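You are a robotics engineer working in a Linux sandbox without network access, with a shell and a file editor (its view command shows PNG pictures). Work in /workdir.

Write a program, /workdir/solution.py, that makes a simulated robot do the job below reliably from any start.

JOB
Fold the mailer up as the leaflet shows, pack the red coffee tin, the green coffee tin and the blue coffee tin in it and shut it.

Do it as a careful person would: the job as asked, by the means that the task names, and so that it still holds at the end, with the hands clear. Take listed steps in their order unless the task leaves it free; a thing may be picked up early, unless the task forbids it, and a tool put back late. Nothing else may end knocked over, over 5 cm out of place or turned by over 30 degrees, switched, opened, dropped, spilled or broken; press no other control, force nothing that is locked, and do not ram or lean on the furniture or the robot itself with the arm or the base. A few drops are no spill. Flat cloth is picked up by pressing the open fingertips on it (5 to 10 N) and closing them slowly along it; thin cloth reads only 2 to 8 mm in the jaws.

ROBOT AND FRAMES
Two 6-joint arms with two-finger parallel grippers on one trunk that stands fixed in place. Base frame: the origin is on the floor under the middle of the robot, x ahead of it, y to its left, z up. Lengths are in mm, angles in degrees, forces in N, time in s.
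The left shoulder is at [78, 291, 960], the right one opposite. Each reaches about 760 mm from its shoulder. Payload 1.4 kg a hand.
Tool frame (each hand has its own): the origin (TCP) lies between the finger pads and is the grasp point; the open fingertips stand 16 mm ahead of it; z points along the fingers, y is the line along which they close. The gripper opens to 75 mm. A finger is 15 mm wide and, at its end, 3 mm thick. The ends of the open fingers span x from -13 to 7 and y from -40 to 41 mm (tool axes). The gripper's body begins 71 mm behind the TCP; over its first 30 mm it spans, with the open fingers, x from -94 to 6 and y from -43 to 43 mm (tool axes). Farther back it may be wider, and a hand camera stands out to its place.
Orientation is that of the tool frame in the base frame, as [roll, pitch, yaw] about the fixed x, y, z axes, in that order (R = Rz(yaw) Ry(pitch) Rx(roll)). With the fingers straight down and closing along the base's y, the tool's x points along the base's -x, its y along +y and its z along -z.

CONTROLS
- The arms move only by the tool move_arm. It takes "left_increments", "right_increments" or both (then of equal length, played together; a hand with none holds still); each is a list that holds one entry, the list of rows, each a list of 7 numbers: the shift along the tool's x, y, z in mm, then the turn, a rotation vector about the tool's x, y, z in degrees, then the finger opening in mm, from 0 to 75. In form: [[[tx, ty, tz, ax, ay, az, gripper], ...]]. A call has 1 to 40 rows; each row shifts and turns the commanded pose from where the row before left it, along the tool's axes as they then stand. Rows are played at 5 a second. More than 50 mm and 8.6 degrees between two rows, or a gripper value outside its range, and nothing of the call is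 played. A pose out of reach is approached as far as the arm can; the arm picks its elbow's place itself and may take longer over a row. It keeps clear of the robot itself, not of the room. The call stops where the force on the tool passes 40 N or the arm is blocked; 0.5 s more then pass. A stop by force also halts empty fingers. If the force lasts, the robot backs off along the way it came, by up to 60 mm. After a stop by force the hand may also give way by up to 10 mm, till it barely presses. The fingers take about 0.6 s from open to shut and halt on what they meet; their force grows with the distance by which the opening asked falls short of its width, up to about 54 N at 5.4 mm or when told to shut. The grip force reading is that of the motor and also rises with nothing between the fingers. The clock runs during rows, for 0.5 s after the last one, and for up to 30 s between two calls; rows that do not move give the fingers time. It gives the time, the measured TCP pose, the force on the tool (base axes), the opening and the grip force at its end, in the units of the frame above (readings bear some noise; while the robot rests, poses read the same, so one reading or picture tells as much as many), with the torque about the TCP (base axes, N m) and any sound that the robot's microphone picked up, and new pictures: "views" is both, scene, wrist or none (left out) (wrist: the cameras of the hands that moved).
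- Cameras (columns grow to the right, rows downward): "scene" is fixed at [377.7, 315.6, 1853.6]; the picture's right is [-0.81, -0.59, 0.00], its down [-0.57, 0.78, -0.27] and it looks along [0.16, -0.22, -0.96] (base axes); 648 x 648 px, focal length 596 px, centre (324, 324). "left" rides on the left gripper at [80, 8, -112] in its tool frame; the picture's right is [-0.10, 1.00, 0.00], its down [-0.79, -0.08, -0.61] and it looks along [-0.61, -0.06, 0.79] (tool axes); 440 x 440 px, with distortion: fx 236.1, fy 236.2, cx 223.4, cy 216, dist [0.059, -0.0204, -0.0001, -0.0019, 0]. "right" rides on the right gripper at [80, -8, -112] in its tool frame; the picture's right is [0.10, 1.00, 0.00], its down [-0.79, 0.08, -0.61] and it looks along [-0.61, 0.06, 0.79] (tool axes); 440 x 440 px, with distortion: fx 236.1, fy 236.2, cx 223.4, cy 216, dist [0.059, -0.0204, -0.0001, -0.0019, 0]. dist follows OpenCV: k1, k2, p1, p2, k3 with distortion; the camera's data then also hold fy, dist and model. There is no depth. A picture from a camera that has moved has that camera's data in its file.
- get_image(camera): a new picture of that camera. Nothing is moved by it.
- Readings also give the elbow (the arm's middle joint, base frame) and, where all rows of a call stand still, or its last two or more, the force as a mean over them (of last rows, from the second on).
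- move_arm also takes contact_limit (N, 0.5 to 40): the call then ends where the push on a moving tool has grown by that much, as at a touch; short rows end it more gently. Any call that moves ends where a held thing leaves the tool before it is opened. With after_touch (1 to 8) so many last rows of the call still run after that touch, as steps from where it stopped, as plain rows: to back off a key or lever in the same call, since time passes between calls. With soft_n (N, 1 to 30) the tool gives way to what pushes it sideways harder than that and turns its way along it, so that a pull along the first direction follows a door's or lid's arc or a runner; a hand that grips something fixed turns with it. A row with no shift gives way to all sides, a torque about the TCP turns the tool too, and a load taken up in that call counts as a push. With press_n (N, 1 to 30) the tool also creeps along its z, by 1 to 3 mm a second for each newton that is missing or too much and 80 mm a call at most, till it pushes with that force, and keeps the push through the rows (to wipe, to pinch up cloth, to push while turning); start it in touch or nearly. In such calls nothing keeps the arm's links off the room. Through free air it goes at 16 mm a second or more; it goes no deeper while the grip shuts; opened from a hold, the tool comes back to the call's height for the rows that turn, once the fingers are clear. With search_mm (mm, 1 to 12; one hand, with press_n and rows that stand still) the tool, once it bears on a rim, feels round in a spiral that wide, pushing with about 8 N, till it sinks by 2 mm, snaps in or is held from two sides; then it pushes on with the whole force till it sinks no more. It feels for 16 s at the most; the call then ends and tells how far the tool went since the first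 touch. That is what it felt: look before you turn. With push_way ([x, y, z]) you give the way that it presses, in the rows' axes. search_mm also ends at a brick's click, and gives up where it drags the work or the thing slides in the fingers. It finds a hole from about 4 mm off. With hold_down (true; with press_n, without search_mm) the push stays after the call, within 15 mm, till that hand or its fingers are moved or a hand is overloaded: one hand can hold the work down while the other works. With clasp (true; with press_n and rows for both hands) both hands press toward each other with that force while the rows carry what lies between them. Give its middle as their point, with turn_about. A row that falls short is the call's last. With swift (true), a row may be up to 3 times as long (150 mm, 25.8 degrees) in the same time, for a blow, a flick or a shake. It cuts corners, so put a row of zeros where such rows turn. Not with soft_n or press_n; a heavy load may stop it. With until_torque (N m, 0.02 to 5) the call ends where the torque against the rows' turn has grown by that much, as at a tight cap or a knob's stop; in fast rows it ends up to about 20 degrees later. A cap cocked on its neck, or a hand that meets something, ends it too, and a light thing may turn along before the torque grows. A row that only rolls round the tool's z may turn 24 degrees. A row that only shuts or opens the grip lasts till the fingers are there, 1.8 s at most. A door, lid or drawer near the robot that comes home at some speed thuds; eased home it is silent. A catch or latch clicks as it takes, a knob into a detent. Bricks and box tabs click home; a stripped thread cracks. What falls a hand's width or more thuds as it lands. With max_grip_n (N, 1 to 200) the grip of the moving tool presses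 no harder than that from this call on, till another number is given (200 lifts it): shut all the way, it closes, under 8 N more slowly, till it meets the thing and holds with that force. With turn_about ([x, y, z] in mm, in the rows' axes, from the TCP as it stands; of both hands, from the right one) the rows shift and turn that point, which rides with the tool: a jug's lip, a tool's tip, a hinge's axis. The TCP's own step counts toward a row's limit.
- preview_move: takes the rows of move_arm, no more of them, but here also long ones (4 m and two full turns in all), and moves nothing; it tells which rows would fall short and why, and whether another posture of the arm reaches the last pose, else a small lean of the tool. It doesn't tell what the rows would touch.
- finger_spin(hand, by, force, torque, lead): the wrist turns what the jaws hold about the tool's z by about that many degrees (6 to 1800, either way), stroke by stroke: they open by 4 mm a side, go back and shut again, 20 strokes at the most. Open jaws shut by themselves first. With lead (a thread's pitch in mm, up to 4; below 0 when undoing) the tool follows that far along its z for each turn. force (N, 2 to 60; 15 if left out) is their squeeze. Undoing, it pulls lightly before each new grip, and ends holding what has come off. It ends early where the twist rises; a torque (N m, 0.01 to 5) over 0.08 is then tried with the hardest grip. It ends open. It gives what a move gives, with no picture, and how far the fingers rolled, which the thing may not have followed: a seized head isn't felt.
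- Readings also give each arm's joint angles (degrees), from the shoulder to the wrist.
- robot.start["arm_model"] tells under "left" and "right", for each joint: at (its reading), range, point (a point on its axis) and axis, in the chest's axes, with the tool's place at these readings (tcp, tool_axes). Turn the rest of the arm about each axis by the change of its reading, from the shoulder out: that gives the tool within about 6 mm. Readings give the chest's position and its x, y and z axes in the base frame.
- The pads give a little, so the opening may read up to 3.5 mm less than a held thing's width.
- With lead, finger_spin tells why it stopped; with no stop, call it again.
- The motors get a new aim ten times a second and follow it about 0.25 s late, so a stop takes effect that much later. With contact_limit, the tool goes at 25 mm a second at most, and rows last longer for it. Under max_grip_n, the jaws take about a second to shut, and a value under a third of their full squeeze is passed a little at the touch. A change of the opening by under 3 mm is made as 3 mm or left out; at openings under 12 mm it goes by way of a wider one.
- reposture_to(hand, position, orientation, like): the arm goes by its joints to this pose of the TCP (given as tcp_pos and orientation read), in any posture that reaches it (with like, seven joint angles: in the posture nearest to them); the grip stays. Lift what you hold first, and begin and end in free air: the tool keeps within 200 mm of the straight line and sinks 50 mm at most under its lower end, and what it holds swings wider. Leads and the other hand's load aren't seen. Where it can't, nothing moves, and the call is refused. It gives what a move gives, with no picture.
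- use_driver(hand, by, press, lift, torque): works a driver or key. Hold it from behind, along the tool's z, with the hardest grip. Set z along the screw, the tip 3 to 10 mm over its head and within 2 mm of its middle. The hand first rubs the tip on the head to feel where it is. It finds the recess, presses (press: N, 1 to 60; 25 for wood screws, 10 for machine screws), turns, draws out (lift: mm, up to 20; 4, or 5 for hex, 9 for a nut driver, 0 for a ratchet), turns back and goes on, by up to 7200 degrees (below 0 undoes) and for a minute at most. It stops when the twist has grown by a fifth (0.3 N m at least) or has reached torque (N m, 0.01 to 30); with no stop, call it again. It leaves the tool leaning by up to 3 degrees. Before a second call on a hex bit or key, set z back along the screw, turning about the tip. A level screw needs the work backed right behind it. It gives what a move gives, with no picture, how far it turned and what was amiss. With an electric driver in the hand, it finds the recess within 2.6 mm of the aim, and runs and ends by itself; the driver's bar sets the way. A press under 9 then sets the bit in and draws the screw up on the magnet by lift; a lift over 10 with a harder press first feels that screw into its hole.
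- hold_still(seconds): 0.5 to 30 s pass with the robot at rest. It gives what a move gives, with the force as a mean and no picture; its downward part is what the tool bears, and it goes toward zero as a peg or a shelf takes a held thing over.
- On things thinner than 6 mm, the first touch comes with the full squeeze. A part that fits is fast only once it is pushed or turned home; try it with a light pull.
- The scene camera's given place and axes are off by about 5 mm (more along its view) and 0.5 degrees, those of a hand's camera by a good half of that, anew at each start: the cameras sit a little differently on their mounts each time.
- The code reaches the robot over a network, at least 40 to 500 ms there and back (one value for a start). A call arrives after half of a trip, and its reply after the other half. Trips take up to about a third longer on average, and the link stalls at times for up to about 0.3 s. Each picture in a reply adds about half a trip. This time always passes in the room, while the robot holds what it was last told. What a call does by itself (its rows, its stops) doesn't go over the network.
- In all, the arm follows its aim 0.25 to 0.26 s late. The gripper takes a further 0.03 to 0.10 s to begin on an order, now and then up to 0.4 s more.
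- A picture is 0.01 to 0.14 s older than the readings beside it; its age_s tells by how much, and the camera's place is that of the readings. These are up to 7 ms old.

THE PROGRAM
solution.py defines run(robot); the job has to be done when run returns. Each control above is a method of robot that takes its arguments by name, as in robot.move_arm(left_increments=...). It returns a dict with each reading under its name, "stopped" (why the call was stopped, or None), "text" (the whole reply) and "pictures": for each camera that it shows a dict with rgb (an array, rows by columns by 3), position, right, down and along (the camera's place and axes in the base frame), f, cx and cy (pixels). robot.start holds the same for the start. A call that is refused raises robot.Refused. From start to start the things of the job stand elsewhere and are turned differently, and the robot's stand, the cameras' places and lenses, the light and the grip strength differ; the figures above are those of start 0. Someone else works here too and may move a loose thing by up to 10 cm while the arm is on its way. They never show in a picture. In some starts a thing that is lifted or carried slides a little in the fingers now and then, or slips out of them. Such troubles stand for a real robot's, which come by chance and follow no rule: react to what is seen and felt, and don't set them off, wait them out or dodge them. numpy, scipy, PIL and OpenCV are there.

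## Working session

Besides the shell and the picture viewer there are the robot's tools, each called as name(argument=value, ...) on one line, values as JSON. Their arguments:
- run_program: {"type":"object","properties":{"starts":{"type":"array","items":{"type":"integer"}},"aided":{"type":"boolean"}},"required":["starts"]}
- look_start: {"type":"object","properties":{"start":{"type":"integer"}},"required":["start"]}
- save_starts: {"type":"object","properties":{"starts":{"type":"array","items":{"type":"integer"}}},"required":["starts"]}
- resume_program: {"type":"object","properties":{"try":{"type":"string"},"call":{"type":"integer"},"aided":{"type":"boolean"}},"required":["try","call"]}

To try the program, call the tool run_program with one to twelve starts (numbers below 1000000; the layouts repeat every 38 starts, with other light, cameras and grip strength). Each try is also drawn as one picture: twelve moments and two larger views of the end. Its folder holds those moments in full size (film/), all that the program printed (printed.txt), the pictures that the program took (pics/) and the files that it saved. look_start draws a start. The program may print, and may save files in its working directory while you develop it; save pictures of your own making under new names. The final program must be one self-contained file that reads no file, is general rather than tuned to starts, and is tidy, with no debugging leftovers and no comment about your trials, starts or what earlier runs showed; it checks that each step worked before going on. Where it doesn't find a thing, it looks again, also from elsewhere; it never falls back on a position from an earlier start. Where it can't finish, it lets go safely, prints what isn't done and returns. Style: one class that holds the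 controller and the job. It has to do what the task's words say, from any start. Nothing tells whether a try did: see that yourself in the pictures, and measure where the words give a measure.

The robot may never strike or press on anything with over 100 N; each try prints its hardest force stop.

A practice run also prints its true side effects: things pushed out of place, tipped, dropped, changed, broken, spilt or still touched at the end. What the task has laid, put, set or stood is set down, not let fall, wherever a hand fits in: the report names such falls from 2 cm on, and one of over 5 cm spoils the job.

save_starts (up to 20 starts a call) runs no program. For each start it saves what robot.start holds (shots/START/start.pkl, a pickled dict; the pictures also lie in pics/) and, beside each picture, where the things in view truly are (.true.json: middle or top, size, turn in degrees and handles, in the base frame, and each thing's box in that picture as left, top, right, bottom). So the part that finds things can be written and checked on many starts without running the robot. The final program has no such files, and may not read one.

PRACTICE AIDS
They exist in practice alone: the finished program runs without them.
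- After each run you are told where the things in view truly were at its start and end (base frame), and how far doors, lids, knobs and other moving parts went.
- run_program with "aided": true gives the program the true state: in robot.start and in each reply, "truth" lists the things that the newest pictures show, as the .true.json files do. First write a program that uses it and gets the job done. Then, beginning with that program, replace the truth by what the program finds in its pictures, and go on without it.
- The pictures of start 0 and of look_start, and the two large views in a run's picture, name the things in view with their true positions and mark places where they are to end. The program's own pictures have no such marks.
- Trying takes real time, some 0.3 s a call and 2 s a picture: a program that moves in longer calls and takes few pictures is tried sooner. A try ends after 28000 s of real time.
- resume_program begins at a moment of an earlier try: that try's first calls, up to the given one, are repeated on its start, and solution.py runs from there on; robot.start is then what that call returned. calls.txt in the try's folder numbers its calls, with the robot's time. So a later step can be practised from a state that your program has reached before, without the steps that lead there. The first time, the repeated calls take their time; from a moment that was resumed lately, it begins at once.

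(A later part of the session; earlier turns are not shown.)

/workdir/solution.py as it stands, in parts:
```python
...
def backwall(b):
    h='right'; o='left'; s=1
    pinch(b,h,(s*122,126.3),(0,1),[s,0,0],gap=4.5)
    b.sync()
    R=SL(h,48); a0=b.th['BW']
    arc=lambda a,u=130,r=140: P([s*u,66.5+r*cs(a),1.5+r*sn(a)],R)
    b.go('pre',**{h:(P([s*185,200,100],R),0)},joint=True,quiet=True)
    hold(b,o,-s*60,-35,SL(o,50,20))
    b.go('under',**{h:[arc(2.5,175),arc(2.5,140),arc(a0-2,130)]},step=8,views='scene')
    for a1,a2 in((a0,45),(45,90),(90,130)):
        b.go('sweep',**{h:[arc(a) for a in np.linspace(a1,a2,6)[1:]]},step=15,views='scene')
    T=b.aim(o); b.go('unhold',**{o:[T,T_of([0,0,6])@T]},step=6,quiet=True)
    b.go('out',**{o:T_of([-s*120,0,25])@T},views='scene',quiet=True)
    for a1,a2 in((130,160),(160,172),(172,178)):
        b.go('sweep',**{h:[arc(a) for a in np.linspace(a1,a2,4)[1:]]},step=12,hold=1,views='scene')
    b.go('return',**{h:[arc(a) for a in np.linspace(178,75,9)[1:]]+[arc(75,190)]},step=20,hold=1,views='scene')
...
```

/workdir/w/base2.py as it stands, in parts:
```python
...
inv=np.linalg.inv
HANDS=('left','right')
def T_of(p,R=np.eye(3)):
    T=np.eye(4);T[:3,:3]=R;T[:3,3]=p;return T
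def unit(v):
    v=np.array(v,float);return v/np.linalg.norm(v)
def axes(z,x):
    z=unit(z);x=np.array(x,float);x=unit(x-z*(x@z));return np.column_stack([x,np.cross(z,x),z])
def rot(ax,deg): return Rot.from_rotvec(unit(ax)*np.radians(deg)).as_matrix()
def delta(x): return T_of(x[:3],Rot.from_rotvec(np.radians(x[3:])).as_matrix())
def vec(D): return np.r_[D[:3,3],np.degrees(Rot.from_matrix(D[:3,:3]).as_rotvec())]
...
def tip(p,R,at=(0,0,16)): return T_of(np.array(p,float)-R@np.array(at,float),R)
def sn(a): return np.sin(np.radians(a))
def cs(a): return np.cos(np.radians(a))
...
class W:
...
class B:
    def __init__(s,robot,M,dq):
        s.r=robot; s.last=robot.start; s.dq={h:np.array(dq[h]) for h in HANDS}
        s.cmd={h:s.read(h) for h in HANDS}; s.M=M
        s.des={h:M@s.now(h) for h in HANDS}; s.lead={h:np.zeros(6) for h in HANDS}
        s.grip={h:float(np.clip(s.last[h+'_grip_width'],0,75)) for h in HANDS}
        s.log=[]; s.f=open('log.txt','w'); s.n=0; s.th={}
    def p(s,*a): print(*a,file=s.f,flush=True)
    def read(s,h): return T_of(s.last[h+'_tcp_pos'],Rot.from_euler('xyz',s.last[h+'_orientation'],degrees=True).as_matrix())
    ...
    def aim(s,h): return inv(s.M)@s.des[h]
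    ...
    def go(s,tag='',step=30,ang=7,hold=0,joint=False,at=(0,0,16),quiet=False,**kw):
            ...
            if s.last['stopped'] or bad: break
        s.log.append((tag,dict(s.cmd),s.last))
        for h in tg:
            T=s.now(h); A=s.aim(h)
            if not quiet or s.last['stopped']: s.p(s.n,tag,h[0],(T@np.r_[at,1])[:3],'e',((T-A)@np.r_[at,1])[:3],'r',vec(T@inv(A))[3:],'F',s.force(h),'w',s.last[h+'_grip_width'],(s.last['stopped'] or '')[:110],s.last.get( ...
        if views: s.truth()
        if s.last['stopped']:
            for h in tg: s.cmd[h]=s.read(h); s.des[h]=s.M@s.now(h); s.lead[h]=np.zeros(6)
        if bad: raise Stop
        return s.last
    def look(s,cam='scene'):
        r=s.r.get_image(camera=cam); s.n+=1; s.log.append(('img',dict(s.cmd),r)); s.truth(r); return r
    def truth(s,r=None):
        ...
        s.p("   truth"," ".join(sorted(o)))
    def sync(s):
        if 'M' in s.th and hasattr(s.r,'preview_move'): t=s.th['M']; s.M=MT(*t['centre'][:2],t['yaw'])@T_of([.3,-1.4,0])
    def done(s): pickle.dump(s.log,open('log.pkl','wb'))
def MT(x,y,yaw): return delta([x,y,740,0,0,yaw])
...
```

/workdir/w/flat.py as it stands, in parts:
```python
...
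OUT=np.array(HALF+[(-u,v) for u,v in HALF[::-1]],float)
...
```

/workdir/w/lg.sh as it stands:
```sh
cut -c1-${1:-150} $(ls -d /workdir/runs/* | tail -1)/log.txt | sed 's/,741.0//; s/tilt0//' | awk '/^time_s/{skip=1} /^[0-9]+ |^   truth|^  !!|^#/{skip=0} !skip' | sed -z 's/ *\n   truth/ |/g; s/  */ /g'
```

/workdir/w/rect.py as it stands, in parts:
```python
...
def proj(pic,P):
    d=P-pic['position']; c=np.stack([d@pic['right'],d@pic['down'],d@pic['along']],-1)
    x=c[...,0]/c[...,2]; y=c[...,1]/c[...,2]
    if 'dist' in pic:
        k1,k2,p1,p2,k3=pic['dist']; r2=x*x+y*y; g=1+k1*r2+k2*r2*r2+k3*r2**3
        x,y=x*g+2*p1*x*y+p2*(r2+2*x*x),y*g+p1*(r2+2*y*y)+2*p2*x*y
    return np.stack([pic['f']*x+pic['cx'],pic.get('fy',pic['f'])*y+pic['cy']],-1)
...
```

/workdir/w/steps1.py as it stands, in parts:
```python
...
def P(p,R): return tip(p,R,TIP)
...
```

View /workdir/runs/020_start14/film.png

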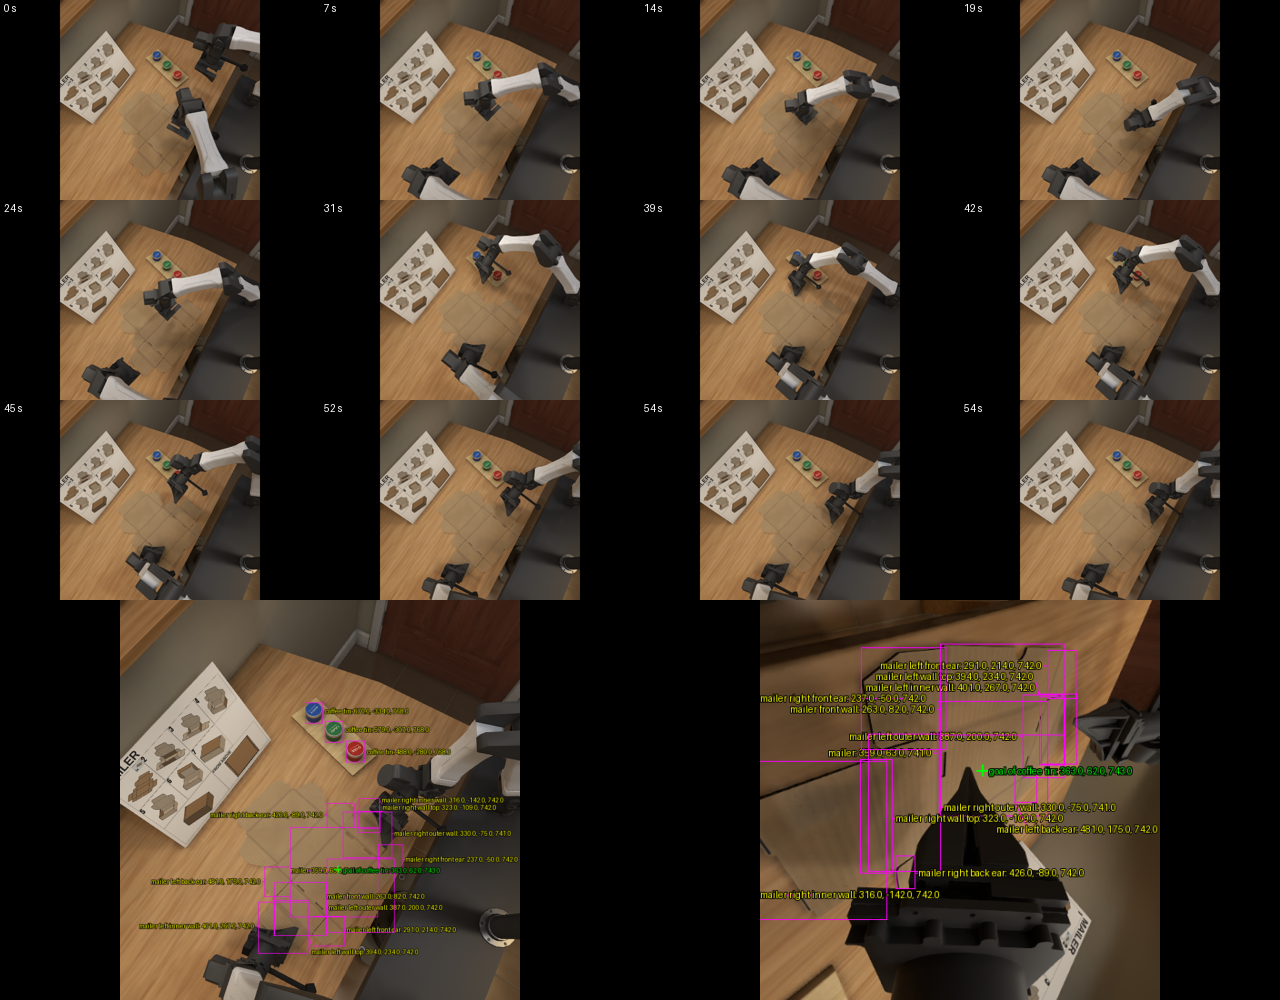

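```bash
cd /workdir; python3 - <<'E'
import json
t=json.load(open('shots/5/pics/000_scene.true.json'))
print(t.keys())
for x in t['things'][:8]: print(x)
E
cat w/flat.py | head -120; cat w/rect.py; cat w/mont.py
```

```text
dict_keys(['time_s', 'things'])
{'name': 'mailer', 'centre': [427.0, 172.0, 741.0], 'size': [216.0, 133.0, 3.0], 'yaw': -98.0, 'tilt': 0, 'foot_top_z': [740.0, 743.0], 'box': [216, 365, 319, 438]}
{'name': 'coffee tin', 'centre': [607.0, -165.0, 768.0], 'size': [55.0, 55.0, 37.0], 'yaw': -1.0, 'tilt': 0, 'foot_top_z': [750.0, 787.0], 'box': [393, 267, 422, 296]}
{'name': 'mailer inside', 'top': [431.0, 171.0, 743.0], 'size': [172.0, 106.0], 'yaw': -98.0}
{'name': 'coffee tin', 'centre': [620.0, -259.0, 768.0], 'size': [55.0, 55.0, 37.0], 'yaw': 8.0, 'tilt': 0, 'foot_top_z': [750.0, 787.0], 'box': [434, 252, 464, 281]}
{'name': 'coffee tin', 'centre': [633.0, -353.0, 768.0], 'size': [55.0, 55.0, 37.0], 'yaw': 17.0, 'tilt': 0, 'foot_top_z': [750.0, 787.0], 'box': [475, 236, 505, 266]}
{'name': 'mailer right front ear', 'centre': [312.0, 52.0, 741.0], 'handles': [[313.0, 27.0, 741.0]], 'moves': 'turns', 'axis': [-0.99, 0.14, 0.0], 'pivot': [315.0, 82.0, 741.0], 'now': -0.0, 'shut_open': [90.0, 0.0], 'box': [326, 429, 354, 460]}
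{'name': 'mailer front wall', 'centre': [330.0, 185.0, 741.0], 'moves': 'turns', 'axis': [0.14, 0.99, 0.0], 'pivot': [361.0, 181.0, 741.0], 'now': 0.0, 'shut_open': [90.0, 0.0], 'box': [220, 434, 324, 469]}
{'name': 'mailer right outer wall', 'centre': [408.0, 33.0, 741.0], 'moves': 'turns', 'axis': [-0.99, 0.14, 0.0], 'pivot': [412.0, 65.0, 741.0], 'now': 0.0, 'shut_open': [90.0, 0.0], 'box': [319, 362, 355, 430]}
import numpy as np, cv2
from scipy.spatial.transform import Rotation as Rot
from scipy.optimize import least_squares
from scipy import ndimage as ndi
HALF=[(10,-128.7),(105,-128.7),(108,-127),(143,-124.5),(166,-112),(166,-69),(171.4,-66),(171.4,-62.5),(238,-60),(238,60),(171.4,62.5),(171.4,66),(166,69),(166,112),(143,124.5),(108,127),(99,130.5),(112,137),(130,153),(143,172),(150,188),(150,232),(97,251),(97,256.5),(92,256.5),(92,295),(86,308),(73,313.5)]
OUT=np.array(HALF+[(-u,v) for u,v in HALF[::-1]],float)
CRE=[((-95,-66.5),(95,-66.5)),((-95,66.5),(95,66.5)),((-90,129.5),(90,129.5)),((-85,256.5),(85,256.5))]
SLOT=[]
for s in(1,-1):
    CRE+=[((s*108.3,-18),(s*108.3,18)),((s*105,-122),(s*105,-74)),((s*105,74),(s*105,122)),((s*97.2,138),(s*97.2,248)),((s*174.8,-56),(s*174.8,56))]
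    SLOT+=[((s*101.3,24),(s*101.3,47)),((s*101.3,-47),(s*101.3,-24)),((s*113,67.3),(s*160,67.3)),((s*113,-67.3),(s*160,-67.3))]
def samples(step=10):
    P=[];N=[];K=[]
    segs=[(OUT[i],OUT[(i+1)%len(OUT)],0) for i in range(len(OUT))]+[(a,b,1) for a,b in CRE]+[(a,b,2) for a,b in SLOT]
    for a,b,k in segs:
        a=np.array(a,float);b=np.array(b,float);L=np.linalg.norm(b-a)
        if L<18.5 : continue
        n=int(round(L/step)); t=(b-a)/L
        for i in range(n): P.append(a+(b-a)*(i+.5)/n);N.append([t[1],-t[0]]);K.append(k)
    return np.array(P),np.array(N),np.array(K)
SP,SN,SK=samples()
def camT(pic):
    T=np.eye(4); R=np.column_stack([pic['right'],pic['down'],pic['along']]); u,_,v=np.linalg.svd(R); T[:3,:3]=u@v; T[:3,3]=pic['position']; return T
def project(pic,C,P):
    c=(P-C[:3,3])@C[:3,:3]; z=np.maximum(c[...,2],1)
    x=np.clip(c[...,0]/z,-1.5,1.5); y=np.clip(c[...,1]/z,-1.5,1.5)
    if 'dist' in pic:
        k1,k2,p1,p2,k3=pic['dist']; r2=x*x+y*y; rr=np.minimum(r2,2); g=1+k1*rr+k2*rr*rr+k3*rr**3
        x,y=x*g+2*p1*x*y+p2*(r2+2*x*x),y*g+p1*(r2+2*y*y)+2*p2*x*y
    return np.stack([pic['f']*x+pic['cx']-.5,pic.get('fy',pic['f'])*y+pic['cy']-.5],-1)
def feats(pic):
    im=cv2.GaussianBlur(pic['rgb'].astype(np.float32),(0,0),0.6)+4
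    lum=np.log(im.sum(2)); sat=np.log(im[...,0]/im[...,2])
    ok=(cv2.GaussianBlur(sat,(0,0),1.2)>0.25)&(im.sum(2)>110)
    ok=cv2.morphologyEx(ok.astype(np.uint8),cv2.MORPH_CLOSE,np.ones((7,7),np.uint8))
    ok=cv2.erode(ok,np.ones((5,5),np.uint8),borderValue=0)
    return np.dstack([lum,sat,ok.astype(np.float32)])
def P3(p,z=3.): return np.concatenate([p,np.full(p.shape[:-1]+(1,),z)],-1)
def sample(F,q):
    sh=q.shape[:-1]; q=q.reshape(sh[0],-1,2).astype(np.float32)
    return cv2.remap(F,q[...,0],q[...,1],cv2.INTER_LINEAR,borderValue=0).reshape(*sh,-1)
def scores(pic,F,C,rng):
    d=np.arange(-rng-8,rng+8.01,0.5); t=np.arange(-4,4.1,1.)
    TT=np.stack([-SN[:,1],SN[:,0]],1)
    G=SP[:,None,None]+SN[:,None,None]*d[None,:,None,None]+TT[:,None,None]*t[None,None,:,None]
    V=sample(F,project(pic,C,P3(G))); ok=V[...,2].min(2)>.99; lum=V[...,0].mean(2); sat=V[...,1].mean(2)
    e=ndi.gaussian_filter1d(sat,3,1,order=1)*7.5/0.12
    r=ndi.gaussian_filter1d(lum,5,1,order=2)*25/0.03
    r2=ndi.gaussian_filter1d(lum,3,1,order=2)*9/0.06
    S=np.where(SK[:,None]==0,e,np.where(SK[:,None]==1,r,r2))
    S=np.where(ndi.minimum_filter1d(ok,21,1),S,0)
    return d[16:-16],S[:,16:-16]
def delta(x):
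    T=np.eye(4);T[:3,:3]=Rot.from_rotvec(np.radians(x[3:])).as_matrix();T[:3,3]=x[:3];return T
def coarse(pic,F,C,rng=50,arng=8):
    s=2.; U,V=np.meshgrid(np.arange(-250-rng,250+rng+1,s),np.arange(-140-rng,325+rng+1,s))
    I=sample(F,project(pic,C,P3(np.stack([U,V],-1)))); ok=cv2.erode((I[...,2]>.99).astype(np.uint8),np.ones((7,7),np.uint8))
    gx=ndi.gaussian_filter(I[...,1],1,order=(0,1))*ok*2.5/.12; gy=ndi.gaussian_filter(I[...,1],1,order=(1,0))*ok*2.5/.12
    rx=ndi.gaussian_filter(I[...,0],(2,1.3),order=(0,2))*ok*1.7/.03; ry=ndi.gaussian_filter(I[...,0],(1.3,2),order=(2,0))*ok*1.7/.03
    M=[ndi.gaussian_filter(np.clip(a,-1,1),1).astype(np.float32) for a in(gx,gy)]+[ndi.gaussian_filter(np.clip(a,0,1),1).astype(np.float32) for a in(rx,ry)]
    best=(-1e9,)
    for a in np.arange(-arng,arng+.1,1.):
        c,sn=np.cos(np.radians(a)),np.sin(np.radians(a)); R=np.array([[c,-sn],[sn,c]]); p=SP@R.T; n=SN@R.T
        ix=np.clip(np.round((p[:,0]+250)/s).astype(int),0,250); iy=np.clip(np.round((p[:,1]+140)/s).astype(int),0,232)
        tot=0
        for m,w in zip(M,[n[:,0]*(SK==0),n[:,1]*(SK==0),n[:,0]**2*(SK>0),n[:,1]**2*(SK>0)]):
            t=np.zeros((233,251),np.float32); np.add.at(t,(iy,ix),w); tot=tot+cv2.matchTemplate(m,t,cv2.TM_CCORR)
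        j,i=np.unravel_index(tot.argmax(),tot.shape)
        if tot.max()>best[0]: best=(tot.max(),i*s-rng,j*s-rng,a)
    return np.linalg.inv(delta([best[1],best[2],0,0,0,best[3]]))@C,best
def fit(pic,C0,sig=(30,30,30,8,8,8),do_coarse=True):
    """C0: camera in the blank's frame (z=0 table)."""
    F=feats(pic); C=C0;b=None
    if do_coarse: C,b=coarse(pic,F,C0)
    for rng in(14,10,7,5,3,3):
        d,S=scores(pic,F,C,rng); W=np.clip(S,0,1.5)*np.exp(-.5*(d/rng)**2)+1e-3*S
        j=W.argmax(1); i=np.arange(len(j)); w=np.clip(S[i,j],0,1); use=(w>.3)&(j>0)&(j<len(d)-1)
        j=np.clip(j,1,len(d)-2); a,m,c=S[i,j-1],S[i,j],S[i,j+1]; off=d[j]+0.5*np.clip(.5*(a-c)/np.minimum(a-2*m+c,-1e-6),-2,2)
        q=project(pic,C,P3(SP+SN*off[:,None]))[use]; TT=np.stack([-SN[:,1],SN[:,0]],1)
        t=(project(pic,C,P3(SP+TT))-project(pic,C,P3(SP)))[use]; n=np.stack([t[:,1],-t[:,0]],1)/np.linalg.norm(t,axis=1)[:,None]
        P=P3(SP[use]); ww=w[use]
        D=np.linalg.inv(C0)@C; x0=np.r_[D[:3,3],np.degrees(Rot.from_matrix(D[:3,:3]).as_rotvec())]
        def res(x): return np.r_[((project(pic,C0@delta(x),P)-q)*n).sum(1)*ww,x/np.array(sig)]
        r=least_squares(res,x0,loss='cauchy',f_scale=max(.7,rng/4)); C=C0@delta(r.x)
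    e=r.fun[:-6]/ww
    return C,dict(n=use.sum(),inl=(abs(e)<1).sum(),rms=np.sqrt(np.mean(np.minimum(e*e,4))),b=b,off=off,use=use,cov=np.linalg.inv(r.jac.T@r.jac))
def blankT(c,yaw): return delta([c[0],c[1],740,0,0,yaw])
def draw(pic,C,s=2):
    im=cv2.resize(pic['rgb'][:,:,::-1],None,fx=s,fy=s,interpolation=cv2.INTER_CUBIC)
    for p in project(pic,C,P3(SP)): cv2.circle(im,tuple(int(v) for v in (p+.5)*s),1,(255,0,0),-1)
    return im
import pickle,cv2,numpy as np,json
def proj(pic,P):
    d=P-pic['position']; c=np.stack([d@pic['right'],d@pic['down'],d@pic['along']],-1)
    x=c[...,0]/c[...,2]; y=c[...,1]/c[...,2]
    if 'dist' in pic:
        k1,k2,p1,p2,k3=pic['dist']; r2=x*x+y*y; g=1+k1*r2+k2*r2*r2+k3*r2**3
        x,y=x*g+2*p1*x*y+p2*(r2+2*x*x),y*g+p1*(r2+2*y*y)+2*p2*x*y
    return np.stack([pic['f']*x+pic['cx'],pic.get('fy',pic['f'])*y+pic['cy']],-1)
def rect(pic,c,yaw,s=2,ur=(-270,270),vr=(-160,350),z=743):
    a=np.radians(yaw); U,V=np.meshgrid(np.arange(ur[0],ur[1],1/s),np.arange(vr[1],vr[0],-1/s))
    P=np.stack([c[0]+U*np.cos(a)-V*np.sin(a),c[1]+U*np.sin(a)+V*np.cos(a),U*0+z],-1)
    q=proj(pic,P).astype(np.float32)-0.5
    return cv2.remap(pic['rgb'][:,:,::-1].copy(),q[...,0],q[...,1],cv2.INTER_CUBIC)
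if __name__=='__main__':
    # average of all scene pictures, aligned by ECC
    ims=[]
    for s in range(38):
        d=pickle.load(open(f'shots/{s}/start.pkl','rb'))
        m=[t for t in json.load(open(f'shots/{s}/pics/000_scene.true.json'))['things'] if t['name']=='mailer'][0]
        ims.append(rect(d['pictures']['scene'],m['centre'],m['yaw']))
    log=pickle.load(open('runs/003_start13/log.pkl','rb'))
    ref=rect(log[2][2]['pictures']['scene'],[360,104],-84)
    cv2.imwrite('w/r0.png',np.hstack([ref,ims[22]]))
import sys,cv2,numpy as np,glob,os
def mont(files,out,cols=3,size=640):
    ims=[]
    for f in files:
        im=cv2.imread(f); s=size/max(im.shape[:2])
        im=cv2.resize(im,None,fx=s,fy=s,interpolation=cv2.INTER_CUBIC if s>1 else cv2.INTER_AREA)
        c=np.zeros((size,size,3),np.uint8); c[:im.shape[0],:im.shape[1]]=im[:size,:size]
        cv2.putText(c,os.path.basename(f)[:-4],(5,20),0,0.6,(0,255,255),2); ims.append(c)
    while len(ims)%cols: ims.append(ims[0]*0)
    cv2.imwrite(out,np.vstack([np.hstack(ims[i:i+cols]) for i in range(0,len(ims),cols)]))
if __name__=='__main__':
    mont(sys.argv[3:],'/workdir/w/m.png',int(sys.argv[1]),int(sys.argv[2]))
```

```bash
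cd /workdir; cat > w/lay.py <<'E'
import json,pickle,numpy as np,cv2,sys
sys.path.insert(0,'w')
from rect import proj
from flat import OUT
L=[];ims=[]
for s in range(38):
    d=pickle.load(open(f'shots/{s}/start.pkl','rb')); t=json.load(open(f'shots/{s}/pics/000_scene.true.json'))['things']
    m=[x for x in t if x['name']=='mailer'][0]; tins=np.array([x['centre'][:2] for x in t if x['name']=='coffee tin'])
    L.append((s,m['centre'][:2],m['yaw'],tins))
    Y,X=np.meshgrid(np.arange(620,-520,-5.),np.arange(950,50,-5.))
    q=proj(d['pictures']['scene'],np.stack([X,Y,X*0+741],-1)).astype(np.float32)
    im=cv2.remap(d['pictures']['scene']['rgb'][:,:,::-1].copy(),q[...,0],q[...,1],cv2.INTER_AREA)
    im=np.clip(im*(110/im[im.sum(2)>0].mean()),0,255).astype(np.uint8)
    a=np.radians(m['yaw']); P=OUT@np.array([[np.cos(a),np.sin(a)],[-np.sin(a),np.cos(a)]])+m['centre'][:2]
    px=lambda P: np.stack([(620-P[:,1])/5,(950-P[:,0])/5],1).round().astype(np.int32)
    cv2.polylines(im,[px(P)],True,(255,255,0),1); cv2.line(im,(124,180),(124,170),(0,0,255),2)
    cv2.putText(im,str(s),(3,175),0,.5,(0,255,255),1); ims.append(im)
pickle.dump(L,open('w/lay.pkl','wb'))
while len(ims)%7: ims.append(ims[0]*0)
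cv2.imwrite('w/m.png',np.vstack([np.hstack(ims[i:i+7]) for i in range(0,len(ims),7)]))
for s,c,y,t in L:
    a=np.radians(y); R=np.array([[np.cos(a),np.sin(a)],[-np.sin(a),np.cos(a)]])
    print(s,c,y,((t-c)@R.T).round().astype(int).tolist())
E
python3 w/lay.py
```

```text
0 [409.0, 267.0] -108.0 [[399, 417], [363, 328], [328, 240]]
1 [360.0, 254.0] -89.0 [[310, 145], [367, 221], [423, 297]]
2 [349.0, 216.0] -109.0 [[202, 292], [286, 336], [370, 381]]
3 [435.0, 203.0] -103.0 [[290, 206], [330, 119], [370, 33]]
4 [436.0, 68.0] -97.0 [[317, 170], [334, 76], [352, -17]]
5 [427.0, 172.0] -98.0 [[309, 225], [400, 251], [491, 277]]
6 [370.0, 161.0] -94.0 [[503, -91], [440, -19], [378, 52]]
7 [438.0, 159.0] -124.0 [[272, 245], [364, 225], [458, 205]]
8 [338.0, 153.0] -106.0 [[417, 276], [324, 254], [232, 232]]
9 [425.0, 66.0] -107.0 [[246, 355], [250, 260], [255, 166]]
10 [377.0, 149.0] -123.0 [[381, 150], [315, 218], [249, 286]]
11 [412.0, 68.0] -137.0 [[218, 337], [273, 259], [328, 182]]
12 [311.0, 134.0] -116.0 [[267, 277], [221, 361], [177, 445]]
13 [360.0, 104.0] -84.0 [[411, 101], [366, 18], [321, -66]]
14 [353.0, 66.0] -102.0 [[310, 204], [318, 299], [325, 393]]
15 [415.0, 126.0] -113.0 [[289, 187], [346, 110], [402, 34]]
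16 [373.0, 143.0] -110.0 [[424, 241], [330, 225], [236, 210]]
17 [396.0, 258.0] -135.0 [[98, 494], [131, 404], [164, 315]]
18 [277.0, 31.0] -84.0 [[380, 126], [364, 219], [348, 313]]
19 [373.0, 115.0] -81.0 [[480, 233], [424, 156], [368, 79]]
20 [427.0, 121.0] -92.0 [[350, 8], [340, 102], [330, 197]]
21 [375.0, 208.0] -80.0 [[330, 39], [341, -55], [350, -149]]
22 [342.0, 74.0] -71.0 [[315, -188], [343, -97], [370, -6]]
23 [433.0, 205.0] -85.0 [[413, 185], [320, 202], [226, 218]]
24 [380.0, 178.0] -74.0 [[404, 41], [375, -49], [347, -140]]
25 [472.0, 202.0] -72.0 [[473, 3], [424, -79], [376, -161]]
26 [347.0, 191.0] -77.0 [[360, 146], [441, 97], [523, 49]]
27 [344.0, 232.0] -76.0 [[290, 175], [376, 134], [461, 93]]
28 [367.0, 220.0] -63.0 [[374, -11], [339, -100], [304, -187]]
29 [443.0, 223.0] -73.0 [[321, 75], [416, 66], [510, 57]]
30 [293.0, 209.0] -76.0 [[360, 193], [355, 98], [350, 3]]
31 [466.0, 162.0] -68.0 [[363, 20], [330, -69], [297, -158]]
32 [419.0, 65.0] -77.0 [[327, 90], [351, -2], [376, -94]]
33 [348.0, 135.0] -108.0 [[344, 172], [335, 266], [326, 360]]
34 [278.0, 90.0] -85.0 [[342, 155], [428, 193], [515, 232]]
35 [340.0, 181.0] -75.0 [[398, 76], [395, -19], [391, -114]]
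36 [347.0, 272.0] -70.0 [[441, -75], [424, 18], [407, 112]]
37 [338.0, 70.0] -85.0 [[506, 190], [415, 217], [324, 243]]
```

View /workdir/w/m.png

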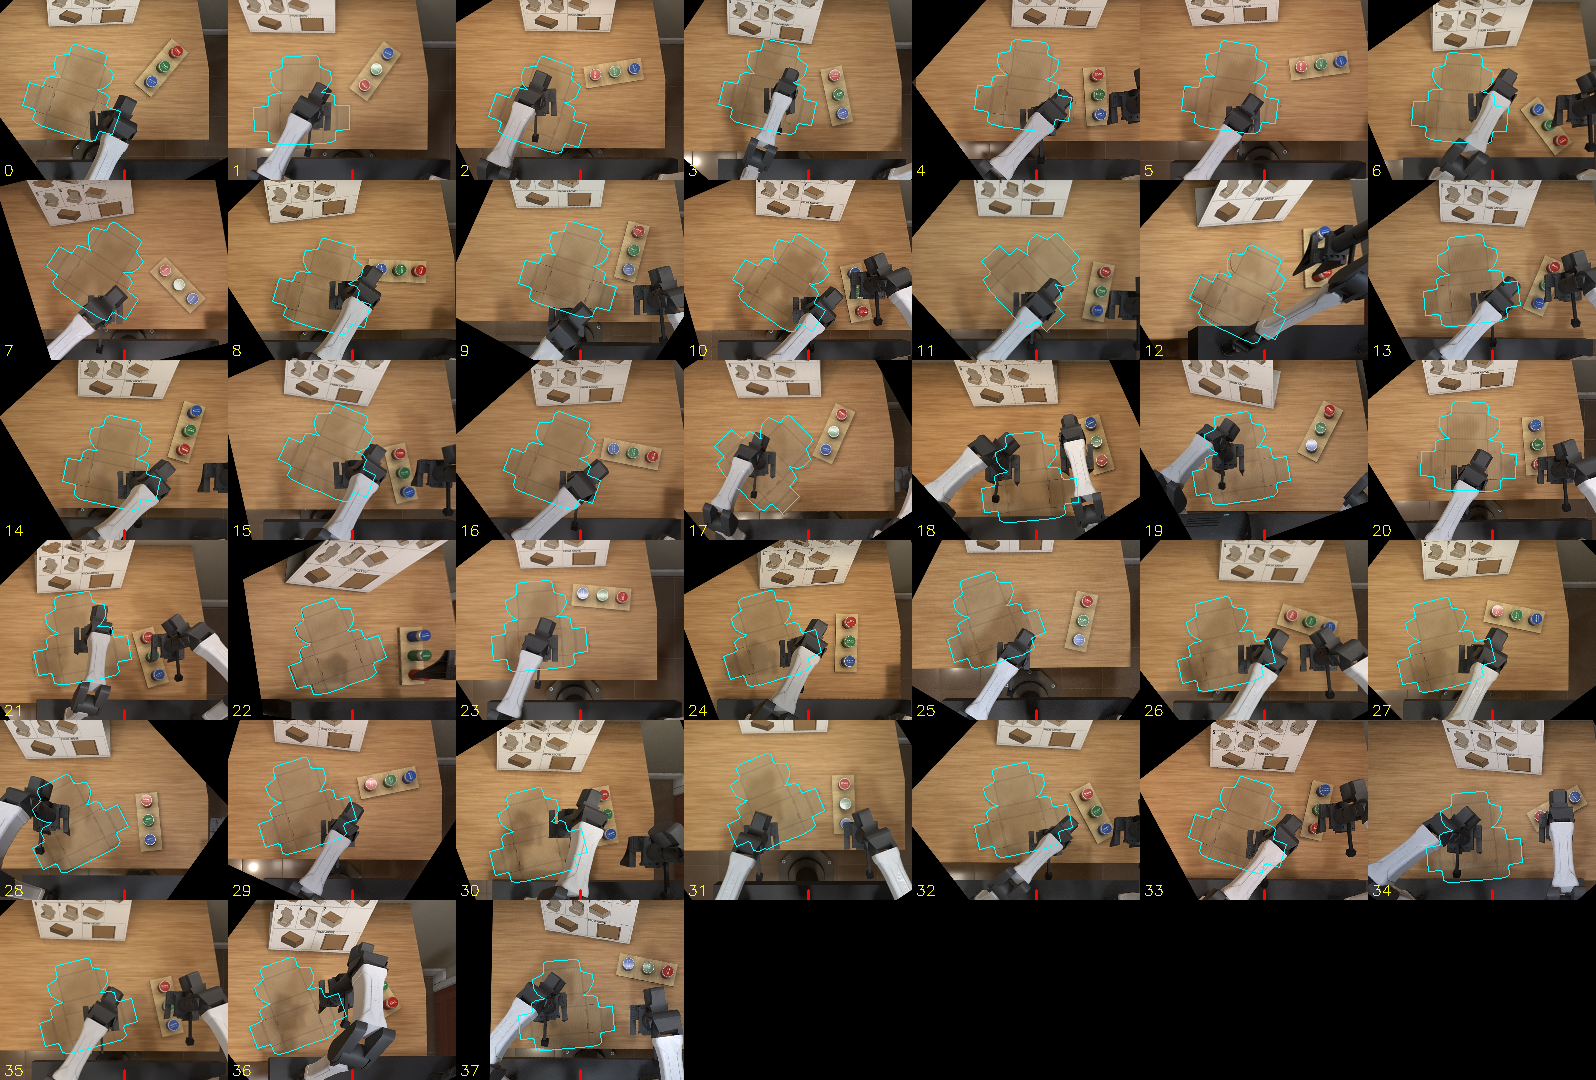

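```bash
cd /workdir; cat > w/steps1.py <<'E'
TIP=(2.5,0,16)
SIDE={'right':1,'left':-1}; OTHER={'left':'right','right':'left'}
def SL(h,lean,yaw=0,fwd=0):
    s=SIDE[h]; return rot([1,0,0],fwd)@rot([0,0,-s],yaw)@axes([-s*sn(lean),0,-cs(lean)],[0,-1,0])
def P(p,R): return tip(p,R,TIP)
def park(h): return P([SIDE[h]*250,-30,170],SL(h,25 if h=='right' else 5))
def hold(b,h,u,v,R,F=13):
    b.go('hold',**{h:[(P([u,v,110],R),0)]},joint=True,quiet=True)
    b.go('hold',**{h:[P([u,v,10],R)]},quiet=True)
    b.go('hold',**{h:[P([u,v,-1],R),W(P([u,v,0],R),F=[0,0,-F],at=TIP)]},step=4,hold=1)
def unhold(b,h):
    T=b.aim(h); b.go('unhold',**{h:[T,T_of([0,0,12])@T]},step=6,quiet=True)
    b.go('unhold',**{h:[T_of([0,0,90])@T]},quiet=True)
def drag(b,x,y,yaw,F=9):
    D=inv(b.M)@MT(x,y,yaw); d=vec(D); R={h:SL(h,20 if h=='right' else 0) for h in HANDS}
    p={h:np.array([SIDE[h]*140,0,0.]) for h in HANDS}
    def Q(h,t,z=0,F=0,fr=0):
        q=(delta(d*t)@np.r_[p[h],1])[:3]; way=unit((D@np.r_[p[h],1])[:3]-p[h])
        return W(P(q+[0,0,z],rot([0,0,1],d[5]*t)@R[h]),0,way*fr*F+[0,0,-F],TIP)
    both=lambda *ks: {h:[Q(h,*k) for k in ks] for h in HANDS}
    b.go('over',**both((0,100)),joint=True,quiet=True)
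    b.go('down',**both((0,10)),quiet=True)
    b.go('press',**both((0,-1),(0,0,F)),step=4,hold=1)
    b.go('drag',**both((0,0,F,.4),(.5,0,F,.45),(1,0,F,.45)),step=10,hold=1)
    b.go('up',**both((1,0,F),(1,0),(1,12)),step=6,quiet=True)
    b.go('up',**both((1,100)),quiet=True)
    b.go('park',left=park('left'),right=park('right'),joint=True,quiet=True,views='scene')
    b.sync()
def pinch(b,h,edge,out,xdir,top=36,N=11,Pn=24,gap=3.5,tilt=4):
    out=np.array([*out,0.]); ax=np.cross(out,[0,0,1]); R0=rot(ax,-2.3)@axes([0,0,-1],xdir)
    sy=-np.sign(R0[:,1]@out); p=np.array([*edge,0.])+out*(gap-75)
    def Q(a,z,F=None,grip=None,w=75):
        at=(2.5,sy*w/2,16); return W(tip(p+[0,0,z],rot(ax,a)@R0,at=at),grip,None if F is None else [0,0,-F],at)
    IN=(2.5,sy*37.5,16); t=2.3-tilt
    b.go('pre',**{h:Q(0,100,grip=75)},joint=True,quiet=True)
    b.go('down',**{h:Q(t,10)},hold=1,quiet=True)
    b.go('press',**{h:[Q(t,0),Q(t,0,Pn*.7)]},step=3,hold=1,at=IN)
    b.go('close',**{h:Q(t,0,Pn*.7,0,72)},hold=6,max_grip_n=N,at=IN)
    b.go('rot',**{h:Q(12,0,Pn,w=71)},ang=2.5,views='scene',at=IN)
    b.go('rot',**{h:Q(top,0,Pn+2,w=70)},ang=2.5,views='scene',at=IN)
    b.go('back',**{h:Q(top*.4,0,Pn*.7,w=70)},ang=4,at=IN,quiet=True)
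    b.go('open',**{h:[Q(top*.4,0,4,grip=75),Q(top*.4,4)]},hold=1,max_grip_n=200,quiet=True)
    T=b.aim(h); b.go('off',**{h:[T_of(out*3)@T@T_of([0,0,-40]),Q(0,110)]},views='scene',quiet=True)
E
cat > w/job.py <<'E'
def job(b):
    b.go('park',left=(park('left'),0),right=(park('right'),0),joint=True,quiet=True)
    drag(b,335,130,-90)
    pinch(b,'left',(-150,197),(-1,0),[0,-1,0],gap=5); b.sync()
    pinch(b,'left',(-238,0),(-1,0),[0,-1,0],gap=4); b.sync()
    b.go('park',left=park('left'),joint=True,quiet=True)
    pinch(b,'right',(238,0),(1,0),[0,-1,0],gap=4); b.sync()
E
cat > w/mk.sh <<'E'
cd /workdir; cat w/base2.py w/steps*.py w/job.py > solution.py; python3 w/mock.py ${1:-14}
E
chmod +x w/mk.sh; sed -i "s/if 'M' in s.th and hasattr(s.r,'preview_move'): t=s.th\['M'\]; s.M=MT(\*t\['centre'\]\[:2\],t\['yaw'\])@T_of(\[.3,-1.4,0\])/if 'M' in s.th and hasattr(s.r,'preview_move'): t=s.th['M']; s.M=MT(*t['centre'][:2],t['yaw'])@T_of([.3,-1.4,0])\n        elif M is not None: s.M=M/; s/def sync(s):/def sync(s,M=None):/" w/base2.py; sed -i "s/^    b.sync()$/    b.sync(MT(x,y,yaw))/" w/steps1.py; w/mk.sh
```

```text
margin pre left 0 -8.8 [-4.5 74.2 14.7 90.9 -3.9 -3.6]
margin rot left 0 -22.2 [-16.8  89.4  14.   81.6  24.4 -23. ]
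margin back left 0 -14.2 [ -9.8  79.2  29.5  71.9  10.6 -10. ]
margin off left 0 -1.1 [-10.1  80.   14.7  87.6  10.3  -9.4]
margin off left 1 -12.0 [-4.5 73.1 14.7 92.  -3.9 -3.6]
margin pre left 0 -0.5 [  7.9  18.1 112.5  49.8  -3.9   8.8]
mock time 72
```

```bash
cd /workdir; python3 - <<'E'
s=open('w/steps1.py').read()
s=s.replace("gap=3.5,tilt=4):","gap=3.5,tilt=4,fwd=0):")
s=s.replace("R0=rot(ax,-2.3)@axes([0,0,-1],xdir)","R0=rot(ax,-2.3)@axes(-np.array(xdir)*sn(fwd)+[0,0,-cs(fwd)],xdir); cx=7 if fwd>5 else 2.5")
s=s.replace("at=(2.5,sy*w/2,16); return","at=(cx,sy*w/2,16); return").replace("IN=(2.5,sy*37.5,16)","IN=(cx,sy*37.5,16)")
s=s.replace("Q(0,100,grip=75)","Q(0,70,grip=75)").replace("Q(0,110)]","Q(0,70)]")
open('w/steps1.py','w').write(s)
E
cat > w/job.py <<'E'
def job(b):
    b.go('park',left=(park('left'),0),right=(park('right'),0),joint=True,quiet=True)
    drag(b,360,130,-90)
    pinch(b,'left',(-150,195),(-1,0),[0,-1,0],gap=5,fwd=20,top=32); b.sync()
    pinch(b,'left',(-238,0),(-1,0),[0,-1,0],gap=4); b.sync()
    b.go('park',left=park('left'),joint=True,quiet=True)
    pinch(b,'right',(238,0),(1,0),[0,-1,0],gap=4); b.sync()
E
w/mk.sh
```

```text
mock time 73
```

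run_program(starts=[14], aided=true)

```text
start 14: the program ran to its end; ended at 75 s after 36 calls; force stops 0; side effects: none; picture: runs/021_start14/film.png
truly, at the start (base frame, mm): mailer middle [353.0, 66.0, 741.0], turned -102.0 degrees; coffee tin middle [488.0, -280.0, 768.0], turned 64.0 degrees; mailer inside top [357.0, 65.0, 743.0], turned -102.0 degrees; coffee tin middle [579.0, -307.0, 768.0], turned 73.0 degrees; coffee tin middle [670.0, -334.0, 768.0], turned 82.0 degrees; mailer front wall middle [258.0, 86.0, 741.0], turned to 0.0 degrees (shut 90.0, open 0.0); mailer right front ear middle [231.0, -46.0, 741.0], turned to -0.0 degrees (shut 90.0, open 0.0); mailer right outer wall middle [324.0, -71.0, 741.0], turned to 0.0 degrees (shut 90.0, open 0.0); mailer right wall top middle [317.0, -106.0, 741.0], turned to 0.0 degrees (shut 90.0, open 0.0); mailer right inner wall middle [310.0, -139.0, 741.0], turned to 0.0 degrees (shut 90.0, open 0.0); mailer back wall middle [449.0, 45.0, 741.0], turned to -0.0 degrees (shut 90.0, open 0.0); mailer right back ear middle [420.0, -86.0, 741.0], turned to 0.0 degrees (shut 90.0, open 0.0); mailer left front ear middle [286.0, 217.0, 741.0], turned to -0.0 degrees (shut 90.0, open 0.0); mailer left outer wall middle [382.0, 202.0, 741.0], turned to 0.0 degrees (shut 90.0, open 0.0); mailer left wall top middle [389.0, 237.0, 741.0], turned to 0.0 degrees (shut 90.0, open 0.0); mailer left back ear middle [476.0, 177.0, 741.0], turned to 0.0 degrees (shut 90.0, open 0.0)
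truly, at the end (base frame, mm): mailer middle [364.0, 122.0, 742.0], turned -95.0 degrees; coffee tin middle [488.0, -280.0, 768.0], turned 64.0 degrees; mailer inside top [368.0, 122.0, 743.0], turned -95.0 degrees; coffee tin middle [579.0, -307.0, 768.0], turned 73.0 degrees; coffee tin middle [670.0, -334.0, 768.0], turned 82.0 degrees; mailer right inner wall middle [347.0, -86.0, 742.0], turned to 0.1 degrees (shut 90.0, open 0.0); mailer right wall top middle [349.0, -52.0, 742.0], turned to -0.0 degrees (shut 90.0, open 0.0); mailer right outer wall middle [352.0, -17.0, 742.0], turned to 0.0 degrees (shut 90.0, open 0.0); mailer right back ear middle [449.0, -20.0, 742.0], turned to 0.1 degrees (shut 90.0, open 0.0); mailer right front ear middle [256.0, -4.0, 742.0], turned to 0.0 degrees (shut 90.0, open 0.0); mailer left inner wall middle [381.0, 330.0, 746.0], turned to 10.1 degrees (shut 90.0, open 0.0); mailer left wall top middle [379.0, 297.0, 742.0], turned to -1.4 degrees (shut 90.0, open 0.0); mailer left outer wall middle [376.0, 262.0, 742.0], turned to 0.1 degrees (shut 90.0, open 0.0); mailer left front ear middle [279.0, 265.0, 742.0], turned to 0.0 degrees (shut 90.0, open 0.0); mailer right lid wing middle [549.0, -14.0, 742.0], turned to 0.1 degrees (shut 90.0, open 0.0); mailer left back ear middle [472.0, 249.0, 742.0], turned to 0.1 degrees (shut 90.0, open 0.0)
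truly, parts that move: mailer front wall turns from 90 (shut) to 0 (open) degrees: 0 at the start, 0 to 0 on the way, 0 at the end; mailer right front ear turns from 90 (shut) to 0 (open) degrees: -0 at the start, -0 to -0 on the way, 0 at the end; mailer right outer wall turns from 90 (shut) to 0 (open) degrees: 0 at the start, 0 to 0 on the way, 0 at the end; mailer right wall top turns from 90 (shut) to 0 (open) degrees: 0 at the start, -0.2 to 0.1 on the way, -0 at the end; mailer right inner wall turns from 90 (shut) to 0 (open) degrees: 0 at the start, 0 to 0.2 on the way, 0.1 at the end; mailer back wall turns from 90 (shut) to 0 (open) degrees: -0 at the start, -0 to -0 on the way, -0 at the end; mailer right back ear turns from 90 (shut) to 0 (open) degrees: 0 at the start, 0 to 0.1 on the way, 0.1 at the end; mailer left front ear turns from 90 (shut) to 0 (open) degrees: -0 at the start, -0 to -0 on the way, 0 at the end
```

```bash
cd /workdir; w/lg.sh 230
```

```text
4 press l [-140. 2.3 -0.6] e [ 0. -0.2 -0.6] r [ 0. -0.2 -0.2] F [ 0.2 -0.8 8.2] w 0.0 
4 press r [140.5 1. 0.5] e [ 0.5 -1.5 0.5] r [-0.4 -0.1 0.1] F [ 1.4 -2.3 13.7] w 0.0 
5 drag l [-202.5 -30.5 -0.8] e [-0.5 1.3 -0.8] r [ 0.5 0.1 -0.2] F [3.2 3.1 8.8] w 0.0 
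5 drag r [77.2 23.7 0.4] e [ 5.3 -2.7 0.4] r [-0.6 -1. -0.3] F [ 5.7 1.1 15.9] w 0.0 | @-54,-3,9
11 press l [-83.7 192.1 -3.3] e [-3.7 -2.9 -3.3] r [ 0.1 2. -0.7] F [ 4.1 2. 17.8] w 74.2 
12 close l [-86.5 192. -3.7] e [-8. -3. -3.8] r [-0.1 2. -0.3] F [-0.3 -0. 17.6] w 60.2 
13 rot l [-86.2 190.4 -5.5] e [-8.1 -4.6 -5.2] r [-0.7 1.8 -0.4] F [-1.4 0.4 19.6] w 58.8 | @-2,2,1 LWG=15.6
14 rot l [-87.5 191.8 -8.7] e [-9.7 -3.2 -7.5] r [-0.7 1.9 -0. ] F [-5.1 -0.1 17.8] w 49.0 | @-1,1,-0 LWG=34.6 | @2,1,-1 LWG=10.5
20 press l [-168.7 0.6 -0.6] e [-1.7 0.6 -0.6] r [0.1 1.3 0.4] F [ 5.6 0.9 18.5] w 74.0 
21 close l [-170.4 1. -1.3] e [-4.8 1. -1.4] r [-0.1 2. 0.3] F [ 0.5 -1.2 16.1] w 67.0 
22 rot l [-168.1 0.9 -2. ] e [-3. 0.9 -1.6] r [ 0.5 0.7 -0. ] F [-1.7 -0.1 19.3] w 66.5 | @-0,1,-0 LIW=6.8 LWG=10.5 LWT=6.7
23 rot l [-167.1 2.1 -5.3] e [-2.2 2.1 -3.9] r [0.8 0.4 0.2] F [-3.9 -3. 20.2] w 57.0 | @3,2,-0 LIW=35.6 LWG=10.5 LWT=1.4 | @9,1,-0 LIW=9.9 LWG=10.5 LWT=-1.4
30 press r [170.2 -2.5 1.1] e [ 3.2 -2.5 1.1] r [-0.4 -1.8 -0.4] F [-4.8 1.3 26.7] w 74.5 
31 close r [179.8 -3.2 -1.5] e [14.3 -3.2 -1.6] r [-0. -4.2 0. ] F [-0.9 1.3 26.1] w 47.8 
32 rot r [170.5 -1.3 -5.1] e [ 5.5 -1.3 -4.8] r [ 0.1 -1.3 -0.2] F [ 0.9 -0.8 19.5] w 20.8 | @1,1,-0 LIW=9.9 LWT=-1.4 RIW=0.2 RWT=-0.2
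33 rot r [156.3 7. -18.1] e [ -8.6 7. -16.7] r [ 2.4 2.1 -1.5] F [ 6.1 -4.9 9.4] w 0.0 | @-5,8,1 LIW=10.0 LWT=-1.4 | @-15,6,-1 LIW=10.1 LWT=-1.4
```

```bash
cd /workdir; sed -n 24,36p runs/021_start14/calls.txt | cut -c1-150; cat w/t3.py | head -70
```

```text
24 52.7 s move_arm
25 54.0 s move_arm
26 55.6 s move_arm
27 57.4 s move_arm
28 59.4 s move_arm
29 60.9 s move_arm
30 64.0 s move_arm
31 66.5 s move_arm
32 68.4 s move_arm
33 70.3 s move_arm
34 71.9 s move_arm
35 73.1 s move_arm
36 74.8 s move_arm
import sys;sys.path.insert(0,'w')
from flat import *; import pickle
from base0 import ik,fk,T_of
np.set_printoptions(precision=2,suppress=True,linewidth=200)
out=pickle.load(open('w/cal.pkl','rb'))
def vec(D): return np.r_[D[:3,3],np.degrees(Rot.from_matrix(D[:3,:3]).as_rotvec())]
def grav(q):
    a,q2,q3,q4,q5,q6=np.radians(q); w=np.sin(q2+q3+q4); f=np.sin(q2+q3-.24)
    return np.array([np.sin(q2)*.6+f*.45+w*.15,f*.75+w*.25,w])
res_all={}
for run in('004_start13','004_start14'):
  for mode in ['off','off+cam','off+cam+sag','off+cam+sag+base','off+cam+sag+back']:
    data={h:[d for d in out[(run,h)] if d[2]['inl']>105] for h in('left','right')}
    def model(x,h,d,prev):
        p=x[3:][(h=='right')*27:][:27]; T=d[0]; q=ik(h,T)[0]; dq=p[:6].copy(); dq[1:4]+=p[12:15]*grav(q)
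        dq+=p[21:27]*np.sign(q-ik(h,prev[0])[0])
        b=np.eye(4); b[:3,3]=[60,300 if h=='left' else -300,960]
        Tt=np.linalg.inv(delta([x[0],x[1],0,0,0,0]))@b@delta(p[15:21])@np.linalg.inv(b)@fk(h,q+dq)
        return Tt,Tt@np.linalg.inv(T)@d[3]@delta(p[6:12])
    sg=np.r_[[2,2,2,2,2,4],([2]*3+[.3]*3 if 'cam' in mode else [1e-3]*6),[2 if 'sag' in mode else 1e-3]*3,([3]*3+[.5]*3 if 'base' in mode else [1e-3]*6),[.5 if 'back' in mode else 1e-3]*6]
    S=np.r_[.5,.5,.3,sg,sg]
    def res(x,raw=False):
        r=[]
        for h in data:
            for k,d in enumerate(data[h]):
                Tt,C=model(x,h,d,data[h][k-1]); Cm=d[1]@np.linalg.inv(d[0])@d[3]
                e=vec(np.linalg.inv(C)@Cm); L=np.linalg.cholesky(np.linalg.inv(d[2]['cov']*2+np.diag([.3]*3+[.01]*3)))
                if raw:
                    p=np.linalg.inv(C)@Tt[:,3]; r.append((Cm@p-Tt[:,3])[:3])
                else: r.append(L.T@e)
        return np.array(r) if raw else np.r_[np.concatenate(r),x/S]
    r=least_squares(res,np.zeros(57),x_scale=S,loss='soft_l1'); e=res(r.x,True); n=len(data['left'])
    print(run,mode,round(r.cost,1),'tcp rms',np.sqrt((e[:n]**2).mean(0)),np.sqrt((e[n:]**2).mean(0)))
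    if mode in('off+cam+sag','off+cam+sag+back'):
        for k in(0,1): p=r.x[3+27*k:][:27]; print('    ',p[:6],p[6:12],p[12:15],p[21:])
    res_all[run,mode]=r.x
pickle.dump(res_all,open('w/calx.pkl','wb'))
```

```bash
cd /workdir; python3 - <<'E'
s=open('w/base2.py').read()
s=s.replace("        s.log=[]; s.f=open('log.txt','w'); s.n=0; s.th={}\n","""        s.log=[]; s.f=open('log.txt','w'); s.n=0; s.th={}; s.states={}
        if RESUME:
            st=pickle.loads(RESUME); s.__dict__.update(st)
    def keep(s): s.states[s.n]=pickle.dumps({k:getattr(s,k) for k in('cmd','des','lead','grip','M','n','th','dq')})
""")
s=s.replace("        if bad: raise Stop\n","        s.keep()\n        if bad: raise Stop\n")
s=s.replace("s.truth(r); return r","s.truth(r); s.keep(); return r")
s=s.replace("def done(s): pickle.dump(s.log,open('log.pkl','wb'))","def done(s): pickle.dump(s.log,open('log.pkl','wb')); pickle.dump(s.states,open('states.pkl','wb')); s.p('# calls',s.n)")
s=s.replace("        elif M is not None: s.M=M\n","        elif M is not None: s.M=M\n        s.keep()\n")
open('w/base2.py','w').write(s)
E
cat > w/mk.sh <<'E'
# usage: mk.sh start [try call]
cd /workdir
python3 - "$@" > w/res.py <<'P'
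import sys,pickle,glob
print('RESUME=',repr(pickle.load(open(glob.glob(f'runs/{sys.argv[2]}_*/states.pkl')[0],'rb'))[int(sys.argv[3])]) if len(sys.argv)>2 else None)
P
cat w/res.py w/base2.py w/steps*.py w/job.py > solution.py; python3 w/mock.py ${1:-14}
E
cat > w/job.py <<'E'
def job(b):
    b.go('park',left=(park('left'),0),right=(park('right'),0),joint=True,quiet=True)
    for h in HANDS:
        s=SIDE[h]
        for u,v,z,R,g in[(205,0,60,SL(h,0),75),(205,0,8,SL(h,0),75),(205,0,8,SL(h,0),40),(205,0,8,SL(h,0),0),(135,-97,8,SL(h,0),75),(135,-97,8,SL(h,30),75),(135,-97,8,SL(h,30),0),(100,40,8,SL(h,0,0,25),75)]:
            b.go('a',**{h:(P([s*u,v,z+(20 if g and R[0,2] else 0)],R),g)},hold=3,views='wrist')
        b.go('up',**{h:T_of([0,0,80])@b.aim(h)},quiet=True)
        b.go('park',**{h:park(h)},joint=True,quiet=True)
E
w/mk.sh
```

```text
mock time 42
```

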